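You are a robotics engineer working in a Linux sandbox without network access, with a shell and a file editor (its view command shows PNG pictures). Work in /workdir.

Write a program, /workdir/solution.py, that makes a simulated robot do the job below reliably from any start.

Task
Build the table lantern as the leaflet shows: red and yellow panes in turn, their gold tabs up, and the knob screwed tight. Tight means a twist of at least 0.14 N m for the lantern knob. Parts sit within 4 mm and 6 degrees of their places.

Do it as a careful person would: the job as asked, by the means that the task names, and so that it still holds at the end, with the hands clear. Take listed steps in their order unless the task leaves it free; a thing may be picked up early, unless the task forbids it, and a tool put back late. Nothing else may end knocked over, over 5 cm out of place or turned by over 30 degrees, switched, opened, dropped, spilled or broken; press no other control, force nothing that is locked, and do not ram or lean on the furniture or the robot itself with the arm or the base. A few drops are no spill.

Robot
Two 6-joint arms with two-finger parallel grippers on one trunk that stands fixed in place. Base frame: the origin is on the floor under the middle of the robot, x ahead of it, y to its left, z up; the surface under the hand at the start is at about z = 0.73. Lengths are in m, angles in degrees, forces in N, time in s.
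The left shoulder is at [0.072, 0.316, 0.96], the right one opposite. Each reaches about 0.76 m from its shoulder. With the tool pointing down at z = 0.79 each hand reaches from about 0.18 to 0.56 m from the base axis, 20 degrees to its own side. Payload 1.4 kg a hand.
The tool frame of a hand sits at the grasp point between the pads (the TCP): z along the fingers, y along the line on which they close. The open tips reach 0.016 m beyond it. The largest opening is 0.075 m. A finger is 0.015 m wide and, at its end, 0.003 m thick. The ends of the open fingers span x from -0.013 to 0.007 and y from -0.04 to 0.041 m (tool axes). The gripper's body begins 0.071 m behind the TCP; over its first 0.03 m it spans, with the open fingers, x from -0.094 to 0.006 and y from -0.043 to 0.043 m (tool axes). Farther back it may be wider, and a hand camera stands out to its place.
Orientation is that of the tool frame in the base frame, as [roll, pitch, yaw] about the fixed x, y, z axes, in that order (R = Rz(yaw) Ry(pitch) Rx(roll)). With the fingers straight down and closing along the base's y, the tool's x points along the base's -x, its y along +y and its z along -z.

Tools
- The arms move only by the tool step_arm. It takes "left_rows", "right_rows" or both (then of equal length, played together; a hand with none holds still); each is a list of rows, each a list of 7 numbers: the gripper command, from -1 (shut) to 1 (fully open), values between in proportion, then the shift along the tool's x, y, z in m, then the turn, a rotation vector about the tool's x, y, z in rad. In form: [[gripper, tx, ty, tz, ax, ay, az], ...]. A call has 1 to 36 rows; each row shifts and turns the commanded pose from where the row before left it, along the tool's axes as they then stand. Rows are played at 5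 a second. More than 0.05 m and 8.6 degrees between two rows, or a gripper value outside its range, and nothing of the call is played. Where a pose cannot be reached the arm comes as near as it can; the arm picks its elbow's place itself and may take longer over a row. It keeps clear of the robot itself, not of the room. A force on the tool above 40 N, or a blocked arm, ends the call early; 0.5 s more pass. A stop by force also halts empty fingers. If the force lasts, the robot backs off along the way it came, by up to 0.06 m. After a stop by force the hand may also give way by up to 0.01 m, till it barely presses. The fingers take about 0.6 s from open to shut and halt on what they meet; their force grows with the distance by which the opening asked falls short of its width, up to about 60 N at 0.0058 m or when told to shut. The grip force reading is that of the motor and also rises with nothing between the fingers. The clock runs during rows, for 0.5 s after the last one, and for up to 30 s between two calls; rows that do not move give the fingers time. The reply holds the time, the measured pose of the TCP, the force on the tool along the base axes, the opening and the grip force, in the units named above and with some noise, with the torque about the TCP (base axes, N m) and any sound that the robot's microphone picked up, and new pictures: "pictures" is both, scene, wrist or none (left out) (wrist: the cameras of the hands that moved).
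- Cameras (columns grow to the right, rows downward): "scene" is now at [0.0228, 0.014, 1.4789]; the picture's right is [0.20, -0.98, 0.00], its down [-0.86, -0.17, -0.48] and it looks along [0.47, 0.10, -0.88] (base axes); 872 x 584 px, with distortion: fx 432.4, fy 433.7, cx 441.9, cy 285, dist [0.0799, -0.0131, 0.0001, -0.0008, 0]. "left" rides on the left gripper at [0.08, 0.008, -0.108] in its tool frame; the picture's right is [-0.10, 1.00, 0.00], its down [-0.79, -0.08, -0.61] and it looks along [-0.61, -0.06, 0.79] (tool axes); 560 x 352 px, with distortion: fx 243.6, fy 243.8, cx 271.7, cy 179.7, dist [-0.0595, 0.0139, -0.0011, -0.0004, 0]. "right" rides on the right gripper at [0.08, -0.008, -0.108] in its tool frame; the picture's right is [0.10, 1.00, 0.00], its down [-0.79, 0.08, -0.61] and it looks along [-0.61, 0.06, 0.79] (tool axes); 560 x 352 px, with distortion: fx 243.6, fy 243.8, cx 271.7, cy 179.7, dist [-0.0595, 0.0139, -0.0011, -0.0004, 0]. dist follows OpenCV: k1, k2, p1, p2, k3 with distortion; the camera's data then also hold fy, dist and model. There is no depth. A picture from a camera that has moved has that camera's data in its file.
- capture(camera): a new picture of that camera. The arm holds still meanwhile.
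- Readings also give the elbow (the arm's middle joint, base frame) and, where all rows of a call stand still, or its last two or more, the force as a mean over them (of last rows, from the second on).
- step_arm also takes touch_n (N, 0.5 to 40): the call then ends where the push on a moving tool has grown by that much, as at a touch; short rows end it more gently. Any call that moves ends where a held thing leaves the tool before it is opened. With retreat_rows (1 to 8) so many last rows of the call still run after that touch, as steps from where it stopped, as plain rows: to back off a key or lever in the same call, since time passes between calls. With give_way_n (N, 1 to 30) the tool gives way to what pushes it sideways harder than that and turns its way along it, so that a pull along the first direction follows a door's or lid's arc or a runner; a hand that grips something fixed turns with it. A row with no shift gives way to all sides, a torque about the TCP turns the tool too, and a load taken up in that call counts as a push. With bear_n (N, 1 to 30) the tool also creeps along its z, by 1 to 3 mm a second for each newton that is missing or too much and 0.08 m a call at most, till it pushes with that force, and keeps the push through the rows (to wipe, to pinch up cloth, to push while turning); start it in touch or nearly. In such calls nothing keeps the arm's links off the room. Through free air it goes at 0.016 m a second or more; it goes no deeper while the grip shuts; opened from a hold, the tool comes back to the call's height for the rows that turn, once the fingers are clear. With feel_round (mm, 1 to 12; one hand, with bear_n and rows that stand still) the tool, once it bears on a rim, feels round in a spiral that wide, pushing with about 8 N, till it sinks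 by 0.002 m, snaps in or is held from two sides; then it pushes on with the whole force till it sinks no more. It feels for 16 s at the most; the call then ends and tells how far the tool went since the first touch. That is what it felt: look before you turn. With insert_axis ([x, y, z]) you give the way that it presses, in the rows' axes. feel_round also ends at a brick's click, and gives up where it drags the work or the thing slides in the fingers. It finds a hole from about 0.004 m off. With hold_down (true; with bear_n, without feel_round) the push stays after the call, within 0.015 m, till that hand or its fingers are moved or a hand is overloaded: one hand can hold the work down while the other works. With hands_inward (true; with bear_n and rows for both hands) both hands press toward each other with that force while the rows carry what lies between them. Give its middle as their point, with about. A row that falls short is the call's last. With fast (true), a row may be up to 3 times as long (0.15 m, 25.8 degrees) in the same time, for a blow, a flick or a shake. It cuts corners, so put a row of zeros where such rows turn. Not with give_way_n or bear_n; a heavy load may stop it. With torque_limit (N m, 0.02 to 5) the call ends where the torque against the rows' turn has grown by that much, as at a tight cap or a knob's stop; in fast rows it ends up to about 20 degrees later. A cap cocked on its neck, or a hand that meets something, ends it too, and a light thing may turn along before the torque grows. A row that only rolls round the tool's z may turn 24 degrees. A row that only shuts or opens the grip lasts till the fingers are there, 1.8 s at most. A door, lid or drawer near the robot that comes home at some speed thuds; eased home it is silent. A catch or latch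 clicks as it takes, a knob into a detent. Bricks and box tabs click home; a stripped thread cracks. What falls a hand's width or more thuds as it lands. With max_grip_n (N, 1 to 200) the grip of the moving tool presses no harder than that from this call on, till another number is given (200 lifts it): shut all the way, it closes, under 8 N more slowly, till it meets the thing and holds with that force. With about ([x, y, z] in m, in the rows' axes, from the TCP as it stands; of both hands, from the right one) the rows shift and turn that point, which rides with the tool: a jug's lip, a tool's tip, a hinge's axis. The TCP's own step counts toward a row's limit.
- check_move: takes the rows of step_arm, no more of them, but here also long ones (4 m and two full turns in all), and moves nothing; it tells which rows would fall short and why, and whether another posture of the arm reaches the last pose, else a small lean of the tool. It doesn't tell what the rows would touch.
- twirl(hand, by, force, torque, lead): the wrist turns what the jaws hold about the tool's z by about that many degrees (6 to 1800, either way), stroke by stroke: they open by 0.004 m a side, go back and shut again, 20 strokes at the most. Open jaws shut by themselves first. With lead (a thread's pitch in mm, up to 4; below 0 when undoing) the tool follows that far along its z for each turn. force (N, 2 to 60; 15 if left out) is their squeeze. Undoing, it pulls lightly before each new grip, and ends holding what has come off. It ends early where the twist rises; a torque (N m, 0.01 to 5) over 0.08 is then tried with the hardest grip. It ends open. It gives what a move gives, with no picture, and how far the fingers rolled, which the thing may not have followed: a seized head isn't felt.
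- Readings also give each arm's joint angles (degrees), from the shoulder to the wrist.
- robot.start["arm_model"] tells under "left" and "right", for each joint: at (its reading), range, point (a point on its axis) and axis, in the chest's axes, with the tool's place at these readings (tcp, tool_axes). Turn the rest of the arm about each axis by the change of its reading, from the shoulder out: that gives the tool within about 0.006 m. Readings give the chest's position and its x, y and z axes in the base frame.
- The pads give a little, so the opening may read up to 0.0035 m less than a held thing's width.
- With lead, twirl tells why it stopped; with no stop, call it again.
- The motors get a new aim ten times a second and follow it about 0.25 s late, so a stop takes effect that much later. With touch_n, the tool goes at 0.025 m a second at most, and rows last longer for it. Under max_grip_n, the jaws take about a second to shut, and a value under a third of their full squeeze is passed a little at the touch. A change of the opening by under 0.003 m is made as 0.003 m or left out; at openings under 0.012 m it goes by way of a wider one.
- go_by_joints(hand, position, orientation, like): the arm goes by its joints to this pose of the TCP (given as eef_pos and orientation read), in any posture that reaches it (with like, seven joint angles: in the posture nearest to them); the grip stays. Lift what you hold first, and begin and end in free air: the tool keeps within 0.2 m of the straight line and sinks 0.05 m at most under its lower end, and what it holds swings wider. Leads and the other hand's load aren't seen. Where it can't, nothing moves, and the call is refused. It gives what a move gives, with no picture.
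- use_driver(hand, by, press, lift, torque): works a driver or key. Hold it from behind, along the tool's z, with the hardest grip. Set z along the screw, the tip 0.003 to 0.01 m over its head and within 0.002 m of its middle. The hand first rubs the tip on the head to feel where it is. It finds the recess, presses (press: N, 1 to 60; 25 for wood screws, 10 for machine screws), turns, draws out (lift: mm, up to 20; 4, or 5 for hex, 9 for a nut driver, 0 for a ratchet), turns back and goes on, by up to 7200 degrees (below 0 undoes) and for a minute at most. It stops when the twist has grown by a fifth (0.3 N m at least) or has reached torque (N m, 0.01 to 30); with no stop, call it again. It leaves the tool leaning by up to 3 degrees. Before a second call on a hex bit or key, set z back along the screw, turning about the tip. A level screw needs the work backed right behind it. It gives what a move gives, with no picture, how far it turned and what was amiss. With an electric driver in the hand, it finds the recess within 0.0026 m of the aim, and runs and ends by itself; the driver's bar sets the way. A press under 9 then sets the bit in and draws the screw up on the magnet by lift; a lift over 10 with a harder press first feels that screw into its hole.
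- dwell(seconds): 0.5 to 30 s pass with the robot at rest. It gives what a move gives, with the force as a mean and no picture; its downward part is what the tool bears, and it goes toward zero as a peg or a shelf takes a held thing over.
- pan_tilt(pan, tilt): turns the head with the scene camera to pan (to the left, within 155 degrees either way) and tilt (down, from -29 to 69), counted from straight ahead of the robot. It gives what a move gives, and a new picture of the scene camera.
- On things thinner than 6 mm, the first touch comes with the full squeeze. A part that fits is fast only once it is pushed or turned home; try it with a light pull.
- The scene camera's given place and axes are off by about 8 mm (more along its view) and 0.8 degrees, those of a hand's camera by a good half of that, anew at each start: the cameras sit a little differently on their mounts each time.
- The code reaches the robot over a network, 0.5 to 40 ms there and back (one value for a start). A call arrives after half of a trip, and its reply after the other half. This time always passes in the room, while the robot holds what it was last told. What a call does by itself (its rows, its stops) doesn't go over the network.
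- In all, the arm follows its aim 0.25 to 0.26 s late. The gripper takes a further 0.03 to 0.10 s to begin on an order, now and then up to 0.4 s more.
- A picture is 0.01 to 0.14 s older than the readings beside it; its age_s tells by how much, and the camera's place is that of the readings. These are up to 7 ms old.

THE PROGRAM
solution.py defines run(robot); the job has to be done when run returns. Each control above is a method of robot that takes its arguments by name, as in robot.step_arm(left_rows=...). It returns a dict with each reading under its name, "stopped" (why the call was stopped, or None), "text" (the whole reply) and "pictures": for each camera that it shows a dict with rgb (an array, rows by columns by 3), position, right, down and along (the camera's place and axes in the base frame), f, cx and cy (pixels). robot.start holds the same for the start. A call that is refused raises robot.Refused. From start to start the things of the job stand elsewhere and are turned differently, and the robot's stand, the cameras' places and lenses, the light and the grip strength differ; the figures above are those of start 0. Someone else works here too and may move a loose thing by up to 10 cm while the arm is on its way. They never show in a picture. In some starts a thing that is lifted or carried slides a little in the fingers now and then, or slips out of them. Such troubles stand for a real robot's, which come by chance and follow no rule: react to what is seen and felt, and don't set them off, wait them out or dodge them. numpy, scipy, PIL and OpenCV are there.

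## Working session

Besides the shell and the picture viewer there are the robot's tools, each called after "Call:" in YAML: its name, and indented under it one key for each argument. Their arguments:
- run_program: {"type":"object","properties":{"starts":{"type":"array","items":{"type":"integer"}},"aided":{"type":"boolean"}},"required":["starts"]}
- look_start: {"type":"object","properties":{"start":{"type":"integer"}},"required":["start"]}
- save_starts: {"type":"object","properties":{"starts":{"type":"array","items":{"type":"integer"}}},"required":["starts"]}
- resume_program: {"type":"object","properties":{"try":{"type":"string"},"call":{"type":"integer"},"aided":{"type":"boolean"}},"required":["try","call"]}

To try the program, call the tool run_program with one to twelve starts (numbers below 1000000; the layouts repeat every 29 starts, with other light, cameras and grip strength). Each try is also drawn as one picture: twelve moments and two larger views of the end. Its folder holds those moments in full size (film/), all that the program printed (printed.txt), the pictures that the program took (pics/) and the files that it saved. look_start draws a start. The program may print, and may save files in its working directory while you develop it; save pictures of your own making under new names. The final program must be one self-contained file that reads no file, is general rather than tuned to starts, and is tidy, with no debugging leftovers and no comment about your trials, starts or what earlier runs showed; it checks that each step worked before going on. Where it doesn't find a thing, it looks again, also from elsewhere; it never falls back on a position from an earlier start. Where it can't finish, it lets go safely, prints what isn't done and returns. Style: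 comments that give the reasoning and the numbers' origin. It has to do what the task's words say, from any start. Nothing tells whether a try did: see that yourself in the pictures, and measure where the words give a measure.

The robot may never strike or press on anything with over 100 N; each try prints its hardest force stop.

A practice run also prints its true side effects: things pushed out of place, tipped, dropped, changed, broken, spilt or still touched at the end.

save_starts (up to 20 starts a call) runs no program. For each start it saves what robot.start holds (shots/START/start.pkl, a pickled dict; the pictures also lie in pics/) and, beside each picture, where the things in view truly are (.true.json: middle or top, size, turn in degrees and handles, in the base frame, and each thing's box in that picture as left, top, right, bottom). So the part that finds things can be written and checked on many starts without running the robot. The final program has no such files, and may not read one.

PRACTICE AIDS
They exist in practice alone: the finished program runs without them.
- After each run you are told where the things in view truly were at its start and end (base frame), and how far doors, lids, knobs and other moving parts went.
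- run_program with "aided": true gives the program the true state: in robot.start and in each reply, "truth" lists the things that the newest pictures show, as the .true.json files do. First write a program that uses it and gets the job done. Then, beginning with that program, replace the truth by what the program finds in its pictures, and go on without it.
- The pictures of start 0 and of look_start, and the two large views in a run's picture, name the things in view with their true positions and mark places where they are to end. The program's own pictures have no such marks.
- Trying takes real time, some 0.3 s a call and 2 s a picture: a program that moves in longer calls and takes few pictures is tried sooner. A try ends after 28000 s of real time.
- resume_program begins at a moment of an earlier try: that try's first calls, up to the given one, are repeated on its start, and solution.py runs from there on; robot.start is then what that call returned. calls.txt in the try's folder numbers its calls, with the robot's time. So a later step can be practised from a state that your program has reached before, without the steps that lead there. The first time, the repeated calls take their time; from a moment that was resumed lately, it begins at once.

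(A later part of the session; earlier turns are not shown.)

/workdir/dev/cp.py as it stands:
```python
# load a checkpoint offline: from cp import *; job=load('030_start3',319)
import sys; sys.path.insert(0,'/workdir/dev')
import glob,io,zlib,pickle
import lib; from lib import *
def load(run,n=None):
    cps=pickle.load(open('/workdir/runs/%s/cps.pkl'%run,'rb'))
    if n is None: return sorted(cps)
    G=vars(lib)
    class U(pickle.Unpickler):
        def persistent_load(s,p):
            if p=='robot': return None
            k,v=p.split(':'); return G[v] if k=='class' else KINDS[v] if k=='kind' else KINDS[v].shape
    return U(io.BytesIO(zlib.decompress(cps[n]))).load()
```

```bash
cd /workdir; ls runs/034_start29 runs/034_start29/film; cat dev/lg.sh; cat dev/hooks.py; cat dev/crop.py; cat dev/ov.py
```

```text
runs/034_start29:
calls.txt
cps.pkl
dev.txt
ev.pkl
film
film.png
log.pkl
obs.pkl
pics
printed.txt
solution.py

runs/034_start29/film:
00_0s.png
01_240s.png
02_414s.png
03_518s.png
04_620s.png
05_706s.png
06_804s.png
07_871s.png
08_926s.png
09_976s.png
10_1064s.png
11_1283s.png
#!/bin/sh
# lg.sh RUN from to [pattern of 'see' lines to keep]
awk -v a=$2 -v b=$3 -v p="${4:-NOTHING}" '{n=substr($1,2)+0} n>=a && n<=b && ($3!="see" || $4 ~ p)' /workdir/runs/$1/dev.txt | sed -E 's/ +/ /g; s/\[ /[/g; s/ \]/]/g; s/-0\.([] ])/0\1/g; s/([0-9])\.([] ])/\1\2/g' | cut -c1-${W:-200}


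# ======== development hooks (never part of the final program)
import pickle, time, os, sys, traceback
np.set_printoptions(precision=2,suppress=True,linewidth=170)
class Rec:
    def __init__(s,robot): s._r=robot; s.start=robot.start; s.Refused=robot.Refused; s.log=[('start',{},robot.start)]; s.n=0; s.t=0; s.truth={}
    def __getattr__(s,name):
        if name.startswith('_'): raise AttributeError(name)
        def call(**kw):
            s.n+=1
            try: r=getattr(s._r,name)(**kw)
            except s.Refused as e: say('REFUSED',name,str(e)[:300]); raise
            s.t=r.get('time_s',s.t)
            s.log.append((name,kw,{**r,'_n':s.n,'pictures':{c:{k:v for k,v in p.items() if k!='rgb'} for c,p in (r.get('pictures') or {}).items()}}))
            if r.get('pictures'): s.truth[s.n]=r.get('truth',[])
            if r.get('stopped'): say('   STOPPED',name,r['stopped'])
            if 'sound' in r['text']: say('   SOUND',[l for l in r['text'].split('\n') if 'sound' in l])
            return r
        return call
REC=[None]; LOGF=[None]; DEPTH=[0]; CPS=[]
def say(*a):
    if LOGF[0] is None: LOGF[0]=open('dev.txt','w')
    print('[%d %.0fs]'%((REC[0].n,REC[0].t) if REC[0] else (0,0)),*a,file=LOGF[0],flush=True)
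def mmv(v): return (np.asarray(v)/MM).round(1)
def show(T): return '%s yaw %.1f tilt %.1f'%(mmv(T[:3,3]),yaw_of(T)/DEG,tilt_of(T)/DEG)
def label(job,t): return t.name+(str(job.things.index(t)%6) if t.name in('pane','post') else '')
def brief(job,a):
    if isinstance(a,Part): return label(job,a)
    if isinstance(a,Arm): return a.side
    if isinstance(a,Thing): return a.name
    if isinstance(a,Plan): return 'plan(%s w%.0f)'%(a.arm.side,a.grip.width/MM)
    if isinstance(a,np.ndarray): return show(a) if a.shape==(4,4) else str(mmv(a)) if a.shape==(3,) else '.'
    if isinstance(a,list): return '['+' '.join(brief(job,x) for x in a[:7] if isinstance(x,Thing))+']'
    if isinstance(a,float): return '%.4g'%a
    return str(a)[:20] if isinstance(a,(int,bool,np.bool_,type(None))) else '.'
def traced(name,after=None):
    f=getattr(Job,name)
    def g(job,*a,**k):
        say('  '*DEPTH[0]+'>',name,*[brief(job,x) for x in a]); DEPTH[0]+=1
        try: r=f(job,*a,**k)
        except Trouble as e:
            if not getattr(e,'said',0): say('TROUBLE in',name,e); e.said=1
            raise
        finally: DEPTH[0]-=1
        if after: say('  '*DEPTH[0]+'<',name,after(job,r,*a))
        return r
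    setattr(Job,name,g)
def _rel(job,r,thing,base,seat): return '%s rel %s'%(r,(step_between(base.world()@seat,thing.world())/spread(1,1)).round(1))
for _n in 'get_ready place_foot shunt add_one screw withdraw take_stock finish take let_go put_down park peer'.split(): traced(_n)
traced('insert',_rel); traced('sink',_rel)
traced('watch',lambda job,r,arm,target,*a:'%s q %s d %.2f'%(r,(arm.q/DEG).round(),np.linalg.norm(arm.camera.world()[:3,3]-target)))
traced('find',lambda job,r,v,c,t:'%s %s'%(r,show(t.world())))
traced('turn',lambda job,r,arm,*a:'at %d proud %.1f gap %.1f twist %.2f idle %.2f tight %s'%(r,(job.knob.T[2,3]-job.BOSS)/MM,arm.gap/MM,arm.twist,np.median(job.idle_twists),job.tight))
def _settle(job,arm,T,points,*tol,f=Job.settle):
    n=REC[0].n; a=mmv((apply(T,points)-apply(arm.world(),points)).mean(axis=0)); f(job,arm,T,points,*tol); m=apply(T,points)-apply(arm.world(),points)
    say('  '*DEPTH[0]+'settle',a,'->',mmv(m.mean(axis=0)),'max %.1f'%(np.abs(m[:,:2]).max()/MM),'in',REC[0].n-n)
Job.settle=_settle
def _shut(job,arm,sq,f=Job.shut_jaws): f(job,arm,sq); say('  '*DEPTH[0]+'shut',sq,'gap %.1f'%(arm.gap/MM))
Job.shut_jaws=_shut
def _line(job,arm,T,*a,f=Job.line,**k):
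    f(job,arm,T,*a,**k); r=REC[0].log[-1][2]
    say('  '*DEPTH[0]+'line to',mmv(T[:3,3]),'miss',(gap_between(T,arm.world())/spread(1,1)).round(1),'F',np.round(r[arm.side+'_contact_force']),'w %.1f gap %.1f'%(arm.weight,arm.gap/MM))
Job.line=_line
def _pic(job,camera,f=Job.picture):
    v=f(job,camera); v.n=REC[0].n; return v
Job.picture=_pic
OBS=[]; MID=dict(post=70.5,pane=76.5,crown=6,foot=20,candle=47,roof=49.5)
def _match(job,view,camera,things,share,*a,f=Job.match,**k):
    T0,J=job.forecast(camera,things[0]); sd=np.sqrt(np.diag(J@job.belief.cover@J.T)); fit=f(job,view,camera,things,share,*a,**k)
    n=getattr(view,'n',REC[0].n)
    if fit.length:
        OBS.append(dict(n=n,cam=camera.name,names=[label(job,t) for t in things],rel=[inv(things[0].world())@t.world() for t in things],T0=T0,T=fit.pose(),share=fit.share,length=fit.length,sd=sd,camT=camera.world(),finding='guess' in k))
        if len(things)>1 and 'guess' not in k: say('       orient',camera.name,'share %.2f len %d'%(fit.share,fit.length),(fit.step/spread(1,1)).round(1))
    return fit
Job.match=_match
def _locate(job,views,thing,f=Job.locate):
    k=len(OBS); before=thing.world(); r=f(job,views,thing); obs=OBS[k:]; err=''
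    if obs:
        ts=[t for c,v in views for t in REC[0].truth.get(getattr(v,'n',REC[0].n),[]) if thing.name in t['name']]
        if ts and thing.name in MID:
            m=apply(thing.world(),mm(0,0,MID[thing.name])); t=min(ts,key=lambda t:np.linalg.norm(t['centre']-m)); err='| est-true %s'%mmv(m-t['centre'])
        say('       see',label(job,thing),r,' '.join('%s#%d %.2f/%d'%(o['cam'][0],o['n'],o['share'],o['length']) for o in obs),'d',(gap_between(before,thing.world())/spread(1,1)).round(1),err)
    return r
Job.locate=_locate
_SHARED={id(v):('kind',k) for k,v in KINDS.items()}; _SHARED.update({id(v.shape):('shape',k) for k,v in KINDS.items()})
class _P(pickle.Pickler):
    def persistent_id(s,o):
        if isinstance(o,Rec): return 'robot'
        if isinstance(o,type) and globals().get(o.__name__) is o: return 'class:'+o.__name__
        if id(o) in _SHARED: return '%s:%s'%_SHARED[id(o)]
def dump():
    pickle.dump(REC[0].log,open('log.pkl','wb')); pickle.dump(OBS,open('obs.pkl','wb')); pickle.dump(dict(CPS),open('cps.pkl','wb'))
def checkpoint(job):
    import io,zlib
    f=io.BytesIO(); _P(f).dump(job); CPS.append((REC[0].n,zlib.compress(f.getvalue()))); say('CHECKPOINT',REC[0].n,'cpu %.0f'%time.process_time())
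def restore(run,n):
    import io,zlib
    class U(pickle.Unpickler):
        def persistent_load(s,p):
            if p=='robot': return REC[0]
            k,v=p.split(':'); return globals()[v] if k=='class' else KINDS[v] if k=='kind' else KINDS[v].shape
    job=U(io.BytesIO(zlib.decompress(pickle.load(open('/workdir/runs/%s/cps.pkl'%run,'rb'))[n]))).load()
    if REC[0]: REC[0].n=n
    return job
def _attempt(job,*a,f=Job.attempt): checkpoint(job); return f(job,*a)
Job.attempt=_attempt
def harness(body):
    def run(robot):
        REC[0]=Rec(robot); LOGF[0]=None; OBS.clear(); CPS.clear(); DEPTH[0]=0; t=time.time(); c=time.process_time()
        try: body(REC[0])
        except Exception: say(traceback.format_exc()); print(traceback.format_exc()[-600:])
        finally:
            say('END real %.0f s, cpu %.0f s'%(time.time()-t,time.process_time()-c)); dump()
    return run
# head pictures cropped around the lantern: crop.py RUN n...
import sys; sys.path.insert(0,'/workdir/dev')
from ov import *
import cp
run=rundir(sys.argv[1]); P=pics_of(run); name=os.path.basename(run); job=cp.load(name,cp.load(name)[-1]); ims=[]; labels=[]
for n in map(int,sys.argv[2:]):
    n=min((k for k in P if 'scene' in P[k][0]),key=lambda k:abs(k-n)); v=view_of(*P[n])
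    u=v.project(apply(inv(job.head.world()),job.foot.world()[:3,3]+0.08*Z)).astype(int); im=cv2.imread(P[n][0])[u[1]-75:u[1]+75,u[0]-75:u[0]+75]
    ims.append(cv2.resize((255*(im/255)**.7).astype('uint8'),None,fx=3,fy=3,interpolation=cv2.INTER_CUBIC)); labels.append(str(n))
mont(ims,4,'/workdir/view/ov.png',labels=labels)
# overlay of the observations of a run: python3 dev/ov.py RUN N... -> view/ov.png  (S=scale, RAW=1 no overlay, PRE=1 forecasts, C=cols)
import sys; sys.path.insert(0,'/workdir/dev')
from lib import *
def rundir(r): return sorted(glob.glob('/workdir/runs/'+r+('' if '_' in r else '*')))[0]
def pics_of(run):
    log=pickle.load(open(run+'/log.pkl','rb')); files=sorted(glob.glob(run+'/pics/*.png'),key=lambda f:int(os.path.basename(f).split('_')[0]))
    out={}
    byc={c:[f for f in files if f.endswith('_'+c+'.png') and not os.path.basename(f).startswith('000')] for c in ('left','right','scene')}
    seq={c:[] for c in byc}
    for name,kw,r in log[1:]:
        for c,p in (r.get('pictures') or {}).items(): seq[c].append((r.get('_n'),p))
    for c in byc:
        for (n,p),f in zip(seq[c][::-1],byc[c][::-1]): out[n]=(f,p)
    return out
def view_of(f,p): return View({**p,'rgb':cv2.imread(f)[...,::-1]})
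if __name__=='__main__':
    run=rundir(sys.argv[1]); P=pics_of(run); obs=pickle.load(open(run+'/obs.pkl','rb'))
    ims=[]; s=float(os.environ.get('S',1.5))
    for n in map(int,sys.argv[2:]):
        v=view_of(*P[n]); last={}
        for o in obs:
            if o['n']==n and (len(o['names'])==1 and not o['finding'] or os.environ.get('ALL')):
                for nm,rel in zip(o['names'],o['rel']): last[nm]=o['T0' if os.environ.get('PRE') else 'T']@rel
        items=[] if os.environ.get('RAW') else [(KINDS[k.rstrip('0123456789')].shape,T) for k,T in last.items()]
        box=eval(os.environ.get('BOX','None'))
        ims.append(draw(v,items,box=box,s=s,flip='scene' not in P[n][0]))
    mont(ims,int(os.environ.get('C',2 if len(ims)>1 else 1)),'/workdir/view/ov.png',labels=sys.argv[2:])
```

```bash
cd /workdir; cat src/a_head.py src/b_shape.py src/d_view.py | head -440
```

```text
import itertools
from collections import namedtuple
from functools import lru_cache

import cv2
import numpy as np
from scipy.spatial import ConvexHull, cKDTree
from scipy.spatial.transform import Rotation

MM = 0.001
DEG = np.pi / 180
EYE = np.eye(4)
X, Y, Z = np.eye(3)


# ---------------------------------------------------------------- rigid motions

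def rot(vector):
    """Rotation matrix of a rotation vector (Rodrigues)."""
    return cv2.Rodrigues(np.asarray(vector, float))[0]


def rotvec(matrix):
    return Rotation.from_matrix(matrix[:3, :3]).as_rotvec()


def pose(place=(0, 0, 0), turn=None):
    """4 x 4 pose from a place and a rotation (matrix or rotation vector)."""
    T = np.eye(4)
    T[:3, 3] = place
    if turn is not None:
        T[:3, :3] = turn if np.ndim(turn) == 2 else rot(turn)
    return T


def inv(T):
    return pose(-T[:3, :3].T @ T[:3, 3], T[:3, :3].T)


def apply(T, points):
    return np.asarray(points) @ T[:3, :3].T + T[:3, 3]


def nudge(T, step):
    """T shifted and turned by a small step given in its own axes."""
    return T @ pose(step[:3], step[3:])


def step_between(A, B):
    """The step, in A's axes, that nudges A to B."""
    D = inv(A) @ B
    return np.r_[D[:3, 3], rotvec(D)]


def adjoint(T):
    """Takes a small step in T's axes to the same motion in the outer axes."""
    R = T[:3, :3]
    return np.block([[R, np.cross(T[:3, 3], R.T).T], [0 * R, R]])


def spread(shift, turn):
    """Standard deviations of a pose from mm and degrees (one number or three each)."""
    return np.r_[np.ones(3) * shift * MM, np.ones(3) * turn * DEG]


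def doubt(shift, turn, at=EYE):
    """Covariance of a pose that is off by so many mm and degrees in the frame `at`."""
    root = adjoint(at) * spread(shift, turn)
    return root @ root.T


def raised(T, height):
    return pose(height * Z) @ T


def backed(tools, height):
    """Tool poses (... x 4 x 4) raised within the plane between the jaws, so that these keep clear of what they straddle."""
    tools, across = tools.copy(), tools[..., :3, 1]
    tools[..., :3, 3] += height * (Z - across * across[..., 2:])
    return tools


def spins(count):
    return np.array([pose(turn=2 * np.pi * k / count * Z) for k in range(count)])


def gap_between(A, B):
    """Shift and turn, in the outer axes, that take pose A to pose B."""
    return np.r_[B[:3, 3] - A[:3, 3], rotvec(B[:3, :3] @ A[:3, :3].T)]


def unit(v):
    return v / np.linalg.norm(v, axis=-1, keepdims=True)


def heading(angle):
    return np.array([np.cos(angle), np.sin(angle), 0.0])


def yaw_of(T):
    return np.arctan2(T[1, 0], T[0, 0])


def tilt_of(T):
    return np.arccos(np.clip(T[2, 2], -1, 1))


def wrap(angle, period=2 * np.pi):
    return (angle + period / 2) % period - period / 2


# ---------------------------------------------------------------- shapes

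class Shape:
    """A rigid thing: the edges that show in a picture, and convex solids that hide and collide."""

    SPACING = 2.5 * MM      # between edge points: 2 to 4 pixels in a hand camera

    def __init__(self):
        self.points = np.zeros((0, 3))
        self.tangents = np.zeros((0, 3))
        self.faces = np.zeros((0, 3))       # for a marking, the normal of the face that it is on
        self.lathes = []
        self.planes = np.zeros((0, 4))
        self.first_plane = []
        self.solids = []
        self.corners = np.zeros((0, 3))
        self.skin = np.zeros((0, 3))

    def add_edges(self, points, tangents, at, face=0 * Z):
        self.points = np.vstack([self.points, apply(at, points)])
        self.tangents = np.vstack([self.tangents, tangents @ at[:3, :3].T])
        self.faces = np.vstack([self.faces, np.tile(at[:3, :3] @ face, (len(points), 1))])

    def line(self, a, b, at=EYE, face=0 * Z):
        a, b = np.asarray(a, float), np.asarray(b, float)
        count = max(1, int(np.linalg.norm(b - a) / self.SPACING))
        share = (np.arange(count)[:, None] + 0.5) / count
        self.add_edges(a + share * (b - a), np.tile(unit(b - a), (count, 1)), at, face)

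    def loop(self, corners, at=EYE, face=0 * Z):
        for a, b in zip(corners, np.roll(corners, -1, axis=0)):
            self.line(a, b, at, face)

    def circle(self, radius, z, at=EYE):
        angle = np.linspace(0, 2 * np.pi, max(12, int(2 * np.pi * radius / self.SPACING)), endpoint=False)
        c, s = np.cos(angle), np.sin(angle)
        self.add_edges(np.c_[radius * c, radius * s, z + 0 * c], np.c_[-s, c, 0 * c], at)

    def solid(self, corners, at=EYE):
        corners = apply(at, corners)
        hull = ConvexHull(corners)
        planes = np.unique(hull.equations.round(6), axis=0)
        self.first_plane.append(len(self.planes))
        self.planes = np.vstack([self.planes, planes])
        self.solids.append(corners)
        self.corners = np.vstack(self.solids)
        # Points all over the surface, one to a cell of 6 mm, stand for the solid as an obstacle.
        shares = np.array([(i, j, 24 - i - j) for i in range(25) for j in range(25 - i)]) / 24
        points = np.vstack([corners, *(shares @ corners[hull.simplices])])
        self.skin = np.vstack([self.skin, points[np.unique(points // (6 * MM), axis=0, return_index=True)[1]]])

    def prism(self, outline, z0, z1, at=EYE, edges=True):
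        low, high = (np.c_[outline, np.full(len(outline), z)] for z in (z0, z1))
        self.solid(np.vstack([low, high]), at)
        if edges:
            self.loop(low, at)
            self.loop(high, at)
            for a, b in zip(low, high):
                self.line(a, b, at)

    def lathe(self, profile, at=EYE, solid=True):
        """A convex turned body from (radius, z) pairs; its outline depends on the view."""
        if solid:
            self.solid(np.vstack([np.c_[polygon(r, 10), np.full(10, z)] for r, z in profile]), at)
        for (r0, z0), (r1, z1) in zip(profile, profile[1:]):
            count = max(1, int(np.hypot(r1 - r0, z1 - z0) / self.SPACING))
            share = (np.arange(count) + 0.5) / count
            self.lathes.append((at, r0 + share * (r1 - r0), z0 + share * (z1 - z0), (r1 - r0) / (z1 - z0)))

    def edges(self, eye):
        """All edge points and their tangents as seen from a place in the shape's own frame."""
        # At a grazing view, markings crowd so that they would be mistaken for the face's own edges.
        plain = (unit(eye - self.points) * self.faces).sum(axis=1) >= 0.3 * np.linalg.norm(self.faces, axis=1)
        points, tangents = [self.points[plain]], [self.tangents[plain]]
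        for at, r, z, slope in self.lathes:
            e = apply(inv(at), eye)
            # On the outline the surface normal (cos a, sin a, -slope) is square to the line of sight.
            cosine = (r + slope * (e[2] - z)) / max(np.hypot(e[0], e[1]), 1e-6)
            ok = np.abs(cosine) < 1
            for side in (-1, 1):
                a = np.arctan2(e[1], e[0]) + side * np.arccos(cosine[ok])
                c, s = np.cos(a), np.sin(a)
                points.append(apply(at, np.c_[r[ok] * c, r[ok] * s, z[ok]]))
                tangents.append(unit(np.c_[slope * c, slope * s, 1 + 0 * c]) @ at[:3, :3].T)
        return np.vstack(points), np.vstack(tangents)

    def hides(self, points, eye, grow):
        """Which of the lines from the points to the eye pass through the shape, grown by so much."""
        if not self.first_plane:
            return np.zeros(len(points), bool)
        normals, offsets = self.planes[:, :3], self.planes[:, 3] - grow
        start = (points @ normals.T + offsets).astype(np.float32)
        change = (normals @ eye + offsets).astype(np.float32) - start
        crossing = -start / np.where(np.abs(change) < 1e-9, 1e-9, change)
        enter = np.maximum.reduceat(np.where(change < 0, crossing, 0), self.first_plane, axis=1)
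        leave = np.minimum.reduceat(np.where(change >= 0, crossing, 1), self.first_plane, axis=1)
        return (np.maximum(enter, 0) < np.minimum(leave, 1)).any(axis=1)

    def distance(self, points):
        """A lower bound of each point's distance from the shape; below 0 inside it."""
        heights = points @ self.planes[:, :3].T + self.planes[:, 3]
        return np.maximum.reduceat(heights, self.first_plane, axis=1).min(axis=1)


class Group:
    """Several shapes, as (shape, pose) pairs, that are matched to a picture as one."""

    def __init__(self, members):
        self.members = members
        self.skin = np.vstack([apply(T, shape.skin) for shape, T in members])

    def edges(self, eye):
        each = [(T, *shape.edges(apply(inv(T), eye))) for shape, T in self.members]
        return np.vstack([apply(T, points) for T, points, _ in each]), np.vstack([along @ T[:3, :3].T for T, _, along in each])

    def hides(self, points, eye, grow):
        hidden = np.zeros(len(points), bool)
        for shape, T in self.members:
            hidden[~hidden] = shape.hides(apply(inv(T), points[~hidden]), apply(inv(T), eye), grow)
        return hidden


def polygon(radius, count=6):
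    angle = np.arange(count) * 2 * np.pi / count
    return radius * np.c_[np.cos(angle), np.sin(angle)]


def rectangle(length, width):
    return np.array([[1, 1], [-1, 1], [-1, -1], [1, -1]]) * [length / 2, width / 2]


# ---------------------------------------------------------------- pictures

class View:
    """One picture, with its lens and the edge maps that shapes are matched against."""

    BINS = 8                # edge directions told apart in the coarse search

    def __init__(self, picture):
        self.rgb = picture['rgb'].astype(np.float32) / 255
        self.height, self.width = self.rgb.shape[:2]
        self.focal = np.array([picture['f'], picture.get('fy', picture['f'])])
        self.centre = np.array([picture['cx'], picture['cy']])
        self.dist = np.asarray(picture.get('dist', np.zeros(5)), float)
        axes = np.c_[picture['right'], picture['down'], picture['along']]
        self.read = pose(picture['position'], Rotation.from_matrix(axes).as_matrix())
        # Edges are located in the picture as it is, but their strength counts against the
        # brightness around them, so that dark wood in shadow weighs like a lit table.
        self.smooth = cv2.GaussianBlur(self.rgb, (0, 0), 0.6)
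        self.level = np.sqrt(cv2.GaussianBlur(self.rgb.max(axis=2), (0, 0), 2.0) + 0.05)
        self.maps = {}

    def project(self, points):
        """Pixels of points given in the camera's frame."""
        x, y = np.moveaxis(points[..., :2] / np.maximum(points[..., 2:], 0.01), -1, 0)
        k1, k2, p1, p2, k3 = self.dist
        r2 = np.minimum(x * x + y * y, 3.0)     # the lens formula holds only inside the picture
        radial = 1 + r2 * (k1 + r2 * (k2 + r2 * k3))
        u = x * radial + 2 * p1 * x * y + p2 * (r2 + 2 * x * x)
        v = y * radial + 2 * p2 * x * y + p1 * (r2 + 2 * y * y)
        return np.stack([u, v], axis=-1) * self.focal + self.centre

    def rays(self, pixels):
        """Lines of sight (z = 1) of pixels."""
        matrix = np.array([[self.focal[0], 0, self.centre[0]], [0, self.focal[1], self.centre[1]], [0, 0, 1]])
        flat = cv2.undistortPoints(np.asarray(pixels, float).reshape(-1, 1, 2), matrix, self.dist)[:, 0]
        return np.c_[flat, np.ones(len(flat))]

    def inside(self, pixels, margin=3):
        return ((pixels > margin) & (pixels < [self.width - 1 - margin, self.height - 1 - margin])).all(axis=-1)

    @staticmethod
    def sample(image, pixels):
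        """Image values at a table (rows x columns x 2) of pixels."""
        return cv2.remap(image, pixels.astype(np.float32), None, cv2.INTER_LINEAR, borderMode=cv2.BORDER_REPLICATE)

    def warm(self, table):
        """Where the picture is redder or yellower than the grey table (these pixels), as every part is."""
        red, _, blue = cv2.split(cv2.GaussianBlur(self.rgb, (0, 0), 1.2))
        warmth = (red - blue) / (red + blue + 0.05)
        local = cv2.morphologyEx(warmth, cv2.MORPH_TOPHAT, np.ones((171, 171), np.uint8))
        return (local > 0.05) & (warmth > np.median(warmth[table]) + 0.03)

    def depths(self, hiders):
        """How far off the known shapes are in the pixels that they take up, with a rim of two; 9 m elsewhere."""
        depth = np.full((self.height, self.width), 9, np.float32)
        solids = [apply(T, corners) for shape, T, _ in hiders for corners in shape.solids]
        for seen in sorted(solids, key=lambda seen: -seen[:, 2].mean()):
            if seen[:, 2].min() > 0.02:
                cv2.fillConvexPoly(depth, cv2.convexHull(np.rint(self.project(seen)).astype(np.int32)), seen[:, 2].mean())
        depth[[0, -1]] = depth[:, [0, -1]] = 0
        return cv2.erode(depth, np.ones((5, 5), np.uint8))

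    def index(self, pixels):
        """Row and column of the nearest pixels inside the picture."""
        return (np.clip(pixels[..., 1] + 0.5, 0, self.height - 1).astype(int),
                np.clip(pixels[..., 0] + 0.5, 0, self.width - 1).astype(int))

    def edge_map(self, reach):
        """For each direction, how well an edge runs within about `reach` pixels of each pixel."""
        if reach not in self.maps:
            gx, gy = (cv2.Sobel(self.smooth, cv2.CV_32F, *order, scale=1 / 8) for order in ((1, 0), (0, 1)))
            xx, xy, yy = ((a * b).sum(axis=2) / self.level ** 2 for a, b in ((gx, gx), (gx, gy), (gy, gy)))
            layers = []
            for angle in np.arange(self.BINS) * np.pi / self.BINS:
                c, s = np.cos(angle), np.sin(angle)
                across = np.maximum(c * c * xx + 2 * c * s * xy + s * s * yy, 0)
                layer = (across / (xx + yy + 1e-6)) ** 3 * across / (across + 0.08 ** 2)
                if reach > 1:
                    disc = cv2.getStructuringElement(cv2.MORPH_ELLIPSE, (reach | 1, reach | 1))
                    layer = cv2.dilate(layer.astype(np.float32), disc)
                layer = cv2.GaussianBlur(layer.astype(np.float32), (0, 0), 0.6 * reach)
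                # Clutter has edges everywhere; taking off part of the local mean keeps it from attracting.
                layer -= 0.5 * cv2.GaussianBlur(layer, (0, 0), 2 * reach + 3)
                layer[[0, -1]] = layer[:, [0, -1]] = 0
                layers.append(layer)
            self.maps[reach] = np.array(layers)
        return self.maps[reach]

    def edge_score(self, pixels, normals, reach):
        """Edge-map values at the pixels, for edges with these normals."""
        layer = np.rint(np.arctan2(normals[..., 1], normals[..., 0]) * self.BINS / np.pi).astype(int) % self.BINS
        return self.edge_map(reach)[(layer, *self.index(pixels))]

    def nearest_edges(self, pixels, normals, reach):
        """Along each normal: the distance to the likeliest edge, its weight (0: none) and its way to the light."""
        step = 0.5
        steps = np.arange(-reach - 1.5, reach + 1.51, step)
        along = normals[:, ::-1] * [1, -1]
        line = pixels[:, None] + steps[None, :, None] * normals[:, None]
        profile = sum(self.sample(self.smooth, line + t * along[:, None]) for t in (-1, 0, 1)) / 3
        change = profile[:, 2:] - profile[:, :-2]
        slope = np.linalg.norm(change, axis=2) / self.sample(self.level, pixels[:, None])
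        before, middle, after = slope[:, :-2], slope[:, 1:-1], slope[:, 2:]
        steps = steps[2:-2]
        merit = middle * ((middle >= before) & (middle > after)) * np.exp(-0.5 * (steps / (0.6 * reach)) ** 2)
        best = (np.arange(len(pixels)), merit.argmax(axis=1))
        bend = np.minimum(before[best] - 2 * middle[best] + after[best], -1e-9)
        distance = steps[best[1]] + step * np.clip(0.5 * (before[best] - after[best]) / bend, -0.5, 0.5)
        # Grain alone gives slopes up to about 0.02.
        weight = np.clip((middle[best] - 0.02) / 0.08, 0, 1) * (merit[best] > 0)
        return distance, weight, unit(change[:, 1:-1][best] + 1e-9).sum(axis=1) / np.sqrt(3)


def visible_edges(view, shape, T, hiders):
    """The edge points of a shape at T (camera frame) that show: points, tangents in its own frame.

    hiders lists (shape, pose in the camera frame, margin) of all else that may be in the way.
    """
    eye = inv(T)[:3, 3]
    points, tangents = shape.edges(eye)
    seen = apply(T, points)
    keep = (seen[:, 2] > 0.03) & view.inside(view.project(seen))
    points, tangents = points[keep], tangents[keep]
    for other, place, margin in [(shape, T, -0.3 * MM)] + hiders:
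        back = inv(place)
        keep = ~other.hides(apply(back @ T, points), back[:3, 3], margin)
        points, tangents = points[keep], tangents[keep]
    return points, tangents


def edge_pixels(view, T, points, tangents):
    """Pixels, picture normals and foreshortening (pixels per edge point) of edge points."""
    pixels = view.project(apply(T, points))
    along = view.project(apply(T, points + 0.1 * Shape.SPACING * tangents)) - pixels
    length = np.linalg.norm(along, axis=1) + 1e-9
    return pixels, along[:, ::-1] * [1, -1] / length[:, None], 10 * length


class Search:
    """What a picture leaves unexplained: the warm pixels that no known thing takes up."""

    def __init__(self, view, camera, table, places, hiders):
        self.view, self.camera, self.places = view, camera, places
        self.depths = view.depths(hiders)
        # Beyond the table's edges lies a wooden floor, as warm as any part, so pixels there tell nothing.
        pixels = np.dstack(np.meshgrid(np.arange(1.5, view.width, 4), np.arange(1.5, view.height, 4)))
        rays = view.rays(pixels) @ camera[:3, :3].T
        spots = camera[:3, 3] + rays * (TABLE - camera[2, 3]) / np.minimum(rays[:, 2:], -1e-3)
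        beyond = (np.abs(apply(inv(table), spots)[:, :2]) > TABLE_SIZE / 2 - 10 * MM).any(axis=1)
        self.covered = (self.depths < 9) | (cv2.resize(beyond.reshape(pixels.shape[:2]) * 1.0, (view.width, view.height)) > 0.5)
        self.fresh = ~self.covered & (view.warm(~self.covered) if (~self.covered).sum() > 1000 else False)

    def fills(self, points):
        """The share of points (camera frame, ... x n x 3) that are not on bare table; 0 unless some explain fresh pixels."""
        where = self.view.index(self.view.project(points))
        return (self.fresh | self.covered)[where].mean(axis=-1) * (self.fresh[where].mean(axis=-1) > 0.15)

    def poses(self, shape, rests):
        """Tries a shape in each rest pose at each place; returns the best few distinct poses in the room."""
        random, back, view = np.random.default_rng(0), inv(self.camera), self.view
        shifts = (self.places @ back[:3, :3].T).astype(np.float32)
        skin, outlines, found = random.choice(shape.skin, 32), {}, []
        reach = 3 if self.camera[2, 3] > TABLE + 0.5 else 5       # about half the places' spacing, in pixels
        for rest in rests:
            T, kept = back @ rest, np.arange(len(shifts))
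            for count in (6, 32):
                filled = self.fills(apply(T, skin[:count]).astype(np.float32) + shifts[kept, None])
                kept, filled = kept[filled > 0.65], filled[filled > 0.65]
            # Which edges show changes little within some 15 degrees of view.
            eyes = (self.camera[:3, 3] - self.places[kept] - rest[:3, 3]) @ rest[:3, :3]
            sides = np.rint(4 * unit(eyes))
            for key in np.unique(sides, axis=0):
                same = (sides == key).all(axis=1)
                if tuple(key) not in outlines:
                    points, tangents = shape.edges(eyes[same][0])
                    shown = random.permutation(len(points))[:600]
                    shown = shown[~shape.hides(points[shown], eyes[same][0], -0.3 * MM)][:150]
                    outlines[tuple(key)] = points[shown], points[shown] + MM * tangents[shown]
                seen, ahead = (apply(T, points).astype(np.float32) + shifts[kept[same], None] for points in outlines[tuple(key)])
                pixels = view.project(seen)
                shows = seen[..., 2] < self.depths[view.index(pixels)]
                scores = view.edge_score(pixels, (view.project(ahead) - pixels)[..., ::-1] * [1, -1], reach) * shows
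                scores = scores.mean(axis=1) / np.sqrt(shows.mean(axis=1) + 0.01) + 0.1 * filled[same]
                found += [(score, place, rest) for score, place in zip(scores, self.places[kept[same]])]
        best, apart = [], max(12 * MM, 0.1 * np.ptp(skin, axis=0).max())
        for _, place, rest in sorted(found, key=lambda entry: -entry[0])[:600]:
            T = pose(place) @ rest
            if len(best) < 8 and all(np.abs(apply(T, skin) - apply(other, skin)).max() > apart for other in best):
                best.append(T)
        return best
```

```bash
cd /workdir; W=230 dev/lg.sh 034_start29 439 520 "crown|post|pane4|pane3|pane5" | head -120
```

```text
[439 704s] see crown True r#437 0.81/1287 l#438 0.80/1499 d [0 0 0 0 0 -0.1] 
[439 704s] < insert None rel [0.3 -0.1 -0.1 0 0 0.1]
[439 704s] CHECKPOINT 439 cpu 168
[439 704s] > add_one [pane0 pane1 pane2 pane3 pane4 pane5]
[440 704s] > watch right [443.1 18.7 921.6] 0.4363 2.202 [] []
[441 710s] < watch True q [26 -7 116 26 -27 -22] d 0.28
[441 710s] > take pane1 plan(left w60)
[444 718s] line to [548.2 437.9 921.4] miss [0.8 0.1 1.3 0 -0.3 -0.2] F [0 0 2] w 0.0 gap 72.4
[446 720s] line to [548.5 437.7 896.4] miss [-1.2 -0.3 -2.1 -0.1 0.1 0.1] F [-2 0 2] w 0.0 gap 72.4
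[447 721s] settle [1.2 0.3 2.1] -> [0.3 -0.5 1] max 0.5 in 1
[449 724s] shut 20 gap 59.4
[450 727s] line to [548.6 438.2 935.3] miss [-0.2 -0.2 0.8 0.1 -0.3 0] F [4 2 -3] w 0.3 gap 59.4
[451 736s] > insert pane1 crown [0 -73.6 -129] yaw -0.0 tilt 0.0
[454 736s] see crown True r#452 0.83/1065 s#454 0.82/1078 d [-0.1 0 0 0 0 -0.1] 
[455 739s] line to [440 23.2 1052.6] miss [0.4 -0.3 1.1 -0.1 -0.3 0] F [6 -2 2] w 0.3 gap 59.4
[458 739s] see crown True r#456 0.80/1072 s#458 0.83/1167 d [0 0 0 0 0 0] 
[459 742s] settle [-1.6 1.1 -2.2] -> [-0.6 0.4 -1.5] max 0.7 in 1
[459 742s] > sink pane1 crown [0 -73.6 -129] yaw -0.0 tilt 0.0
[461 744s] line to [440.7 22.8 1038.6] miss [0.6 -0.4 5.4 -0.4 -0.7 0.1] F [4 -2 4] w 0.3 gap 59.4
[462 747s] line to [440.7 22.8 1031.4] miss [7.5 -6.3 10.8 -1.9 -2.3 -0.2] F [2 -2 6] w 0.3 gap 59.4
[462 747s] < sink False rel [3.8 -16.8 135.7 -2.9 -0.7 -0.3]
[463 748s] line to [439.9 23.3 1052.5] miss [0.3 -0.8 -3.3 0 0.3 -0.1] F [-8 6 -6] w 0.3 gap 59.4
[466 748s] see crown True r#464 0.82/1069 s#466 0.81/1167 d [0.1 -0.1 0 0 0 0] 
[469 752s] settle [-1.5 1.9 -1.1] -> [-0.5 0.7 -0.1] max 0.8 in 3
[469 752s] > sink pane1 crown [0 -73.6 -129] yaw -0.0 tilt 0.0
[471 756s] line to [441 22.5 1035.2] miss [0.3 -0.5 -0.8 0 0.1 0] F [5 -3 2] w 0.3 gap 59.4
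[472 758s] line to [441 22.5 1008.1] miss [0.4 0.1 -0.1 0 0.1 0.1] F [5 -3 1] w 0.3 gap 59.4
[473 761s] line to [441 22.5 968] miss [0.6 0.5 -0.2 0 0 0.2] F [0 0 2] w 0.3 gap 59.4
[474 763s] line to [441 22.5 927.7] miss [0.8 -0.5 -0.3 0 -0.1 0.2] F [0 0 2] w 0.3 gap 59.4
[475 765s] line to [441 22.5 921.4] miss [-0.5 -0.4 -0.8 -0.1 0 -0.1] F [0 1 2] w 0.3 gap 59.4
[476 766s] line to [441 22.5 914.6] miss [-0.1 -0.3 -0.4 -0.1 0 0] F [1 0 2] w 0.3 gap 59.4
[477 767s] line to [441 22.5 911.1] miss [0.5 -0.5 1.5 -0.1 0 0.1] F [0 0 4] w 0.3 gap 59.4
[477 767s] < sink True rel [0 -1 6 -0.1 0 0.1]
[480 767s] see crown True r#478 0.78/835 l#479 0.84/939 s#480 0.70/528 r#478 0.80/837 l#479 0.88/942 s#480 0.86/525 d [0 -0.1 0 0 0 0] 
[480 767s] > let_go left
[483 773s] line to [441.8 20.9 943.3] miss [-0.3 0.1 -0.9 0 0 -0.1] F [1 -1 -2] w 0.0 gap 72.4
[486 773s] see crown True r#484 0.81/1016 l#485 0.86/842 s#486 0.78/631 d [0 -0.1 0 0 0 0] 
[486 773s] < insert None rel [0.5 -0.1 0 0.1 0.1 -0.1]
[486 773s] CHECKPOINT 486 cpu 180
[486 773s] > add_one [pane0 pane1 pane2 pane3 pane4 pane5]
[487 773s] > watch right [473.1 85.6 921.5] 0.4363 -3.04 [] []
[488 779s] < watch True q [16 30 63 70 -49 -65] d 0.33
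[488 779s] > take pane0 plan(left w60)
[491 786s] line to [594.2 416.1 921.4] miss [2 0.3 3.6 0 -0.8 0.1] F [1 1 2] w 0.0 gap 72.4
[493 788s] line to [593.6 415.8 896.3] miss [-1.2 -0.1 -1.6 -0.2 0.3 0] F [-2 -1 2] w 0.0 gap 72.4
[494 789s] settle [1.2 0.1 1.7] -> [0.1 -0.6 -1] max 0.6 in 1
[496 792s] shut 20 gap 59.0
[497 795s] line to [594.1 416.8 938.4] miss [-0.3 -0.6 -1.9 0 0 -0.1] F [0 0 -1] w 0.3 gap 59.0
[498 801s] > insert pane0 crown [63.7 -36.8 -129] yaw 60.0 tilt 0.0
[501 801s] see crown True r#499 0.82/1090 s#501 0.82/937 d [0 0 0 0 0 0] 
[502 804s] line to [468.3 85.4 1056.9] miss [0.5 -0.4 0.9 -0.1 -0.2 0.1] F [-3 2 -1] w 0.3 gap 59.0
[505 804s] see crown True r#503 0.83/1069 s#505 0.82/927 d [0 0 0 0 0 0] 
[508 808s] settle [-1.1 1.2 -2.4] -> [0.1 0.3 -0.6] max 0.3 in 3
[508 808s] > sink pane0 crown [63.7 -36.8 -129] yaw 60.0 tilt 0.0
[510 811s] line to [469.2 84.8 1043.9] miss [0.1 -0.6 0.5 -0.1 -0.1 0] F [4 -4 2] w 0.3 gap 59.0
[511 814s] line to [469.2 84.8 1028.3] miss [-0.4 -0.1 0.5 -0.2 -0.1 -0.1] F [5 -2 2] w 0.3 gap 59.0
[512 816s] line to [469.2 84.8 988.8] miss [0.1 0.7 1.7 0.1 -0.3 0.2] F [4 -2 1] w 0.3 gap 59.0
[513 818s] line to [469.2 84.8 950.5] miss [0.1 0.9 -1 0.2 0 0.1] F [0 0 1] w 0.3 gap 59.0
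[514 821s] line to [469.2 84.8 927.5] miss [0.3 0.6 -1.5 0.3 0.1 0.1] F [-1 0 2] w 0.3 gap 59.0
[515 822s] line to [469.2 84.8 920] miss [-0.1 0.5 -0.5 0.2 0.1 0.2] F [-1 0 2] w 0.3 gap 59.0
[516 823s] line to [469.2 84.8 916] miss [-0.1 0.2 -0.7 0 -0.1 0] F [0 0 2] w 0.3 gap 59.0
[516 823s] < sink True rel [0.3 -0.3 3.8 -0.1 0 0]
[519 823s] see crown True r#517 0.84/937 l#518 0.73/835 s#519 0.84/897 d [0 -0.1 0 0 0 0] 
[519 823s] > let_go left
```

View /workdir/runs/034_start29/film.png

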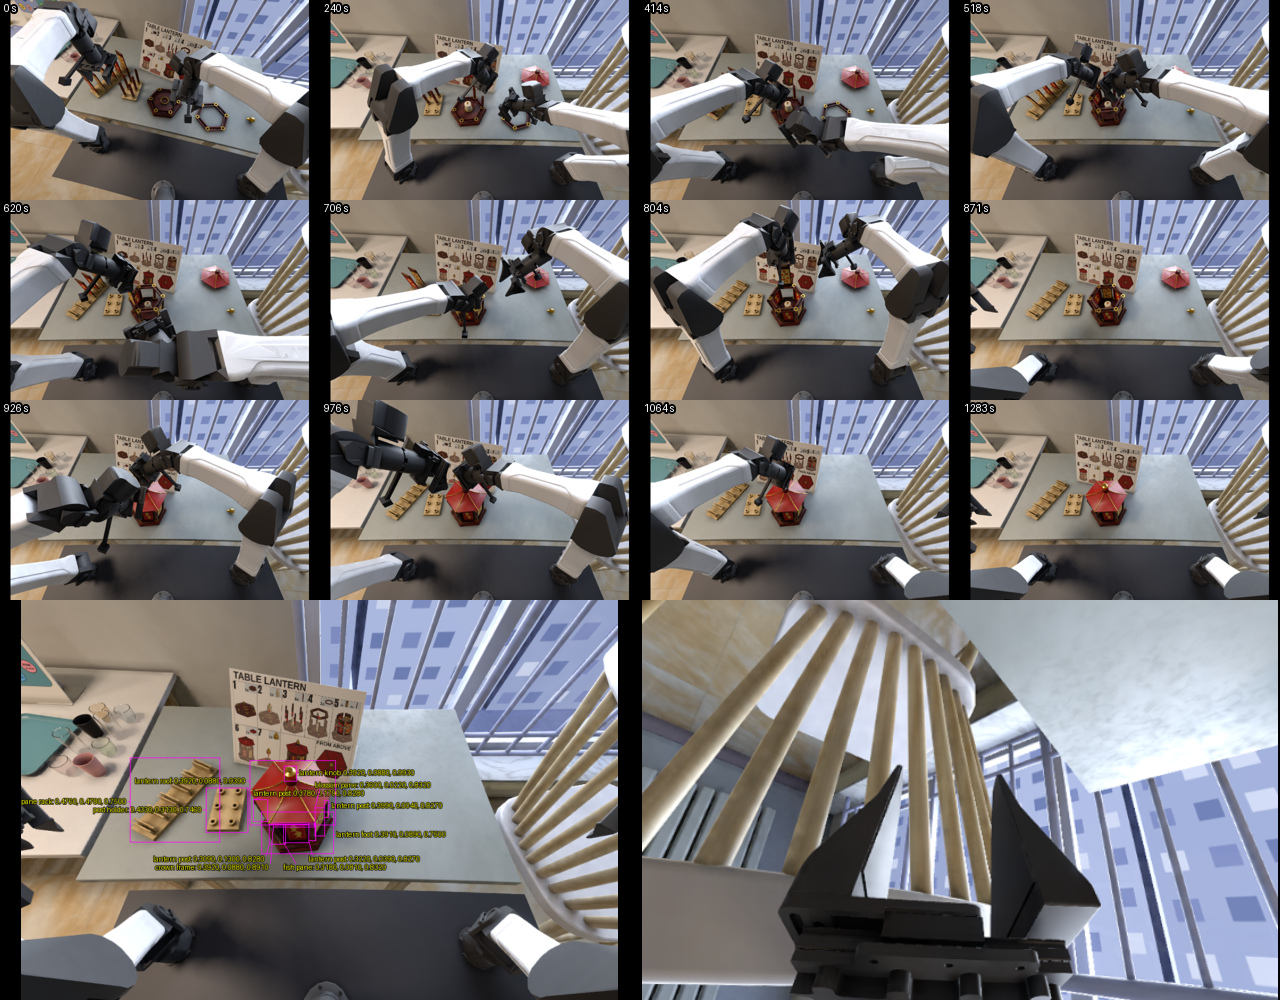

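```bash
cd /workdir; cat dev/sk.py; python3 - <<'E'
import pickle
d=pickle.load(open('/tmp/sk.pkl','rb')); print(type(d),len(d)); print(d[20] if isinstance(d,list) else list(d.items())[0])
E
```

```text
# sink statistics: every step_arm inside a sink
import sys,re,glob,pickle,os; sys.path.insert(0,'/workdir/dev')
from lib import *
out=[]
for run in sorted(glob.glob('/workdir/runs/0[23][0-9]_*')):
    if int(os.path.basename(run)[:3])<29 or not os.path.exists(run+'/log.pkl') or not os.path.exists(run+'/dev.txt'): continue
    txt=open(run+'/dev.txt').read(); log=pickle.load(open(run+'/log.pkl','rb')); byn={r.get('_n',0):(k,kw,r) for k,kw,r in log}
    for m in re.finditer(r'\[(\d+) \d+s\] +> sink ([a-z]+)[^\n]*\n(.*?)\[(\d+) \d+s\] +< sink (\w+) rel ([^\n]*)',txt,re.S):
        a,name,body,b,ok,rel=m.groups(); a,b=int(a),int(b)
        side='left' if 'left_rows' in byn[a+1][1] else 'right'
        steps=[]
        for n in range(a+1,b+1):
            k=max(i for i in byn if i<n and side+'_eef_pos' in byn[i][2])
            r0,r1=byn[k][2],byn[n][2]; T0,T1=read_pose(r0,side),read_pose(r1,side)
            rows=np.array(byn[n][1][side+'_rows']); C=EYE
            for row in rows: C=nudge(C,row[1:])
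            l=re.search(r'\[%d \d+s\] +line to \[[^]]*\] miss \[([^]]*)\]'%n,body)
            steps.append(dict(n=n,move=gap_between(T0,T1)/spread(1,1),miss=np.array(l.group(1).split(),float) if l else None,F=np.array(r1[side+'_contact_force']),dq=np.array(r1[side+'_joint angles'])-r0[side+'_joint angles']))
        out.append(dict(run=os.path.basename(run),name=name,ok=ok=='True',rel=rel,steps=steps))
pickle.dump(out,open('/tmp/sk.pkl','wb'))
print(len(out),'sinks',sum(not o['ok'] for o in out),'failed')
<class 'list'> 415
{'run': '029_start4', 'name': 'post', 'ok': True, 'rel': '[ 0.2  0.6  0.5  0.  -0.1  0.1]', 'steps': [{'n': 169, 'move': array([-0.3       ,  1.3       , -8.1       ,  0.56988131,  0.41625125,
        0.05561312]), 'miss': None, 'F': array([-1.5,  1.6,  0.7]), 'dq': array([-0.1,  1. ,  0. ,  0.2, -0.4,  0. ,  0. ])}, {'n': 170, 'move': array([ 0.6       ,  0.        , -5.1       ,  0.0875886 ,  0.04825183,
       -0.09999997]), 'miss': array([0.7, 0.3, 0.9, 0.1, 0.1, 0.1]), 'F': array([ 0.2, -0.2,  1.8]), 'dq': array([-0.1,  0.4,  0. ,  0.6, -0.9,  0. , -0.1])}, {'n': 171, 'move': array([-1.10000000e+00, -1.10000000e+00, -2.10000000e+00,  4.49559428e-15,
        5.11593598e-15, -1.00000000e-01]), 'miss': array([ 0.4, -0.4,  2.6,  0.1,  0.1,  0.1]), 'F': array([ 1.7, -2.5,  4.4]), 'dq': array([ 0.2,  0.2,  0. ,  0.1, -0.4,  0. ,  0.1])}, {'n': 172, 'move': array([ 0.6       ,  0.7       , -0.3       , -0.13226696, -0.17488209,
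        0.04383714]), 'miss': array([ 0.4,  0.3,  2. , -0. , -0.1,  0.1]), 'F': array([-3.3,  4.5, -1.4]), 'dq': array([-0.1, -0.2,  0. ,  0.5, -0.4,  0. , -0.1])}]}
```

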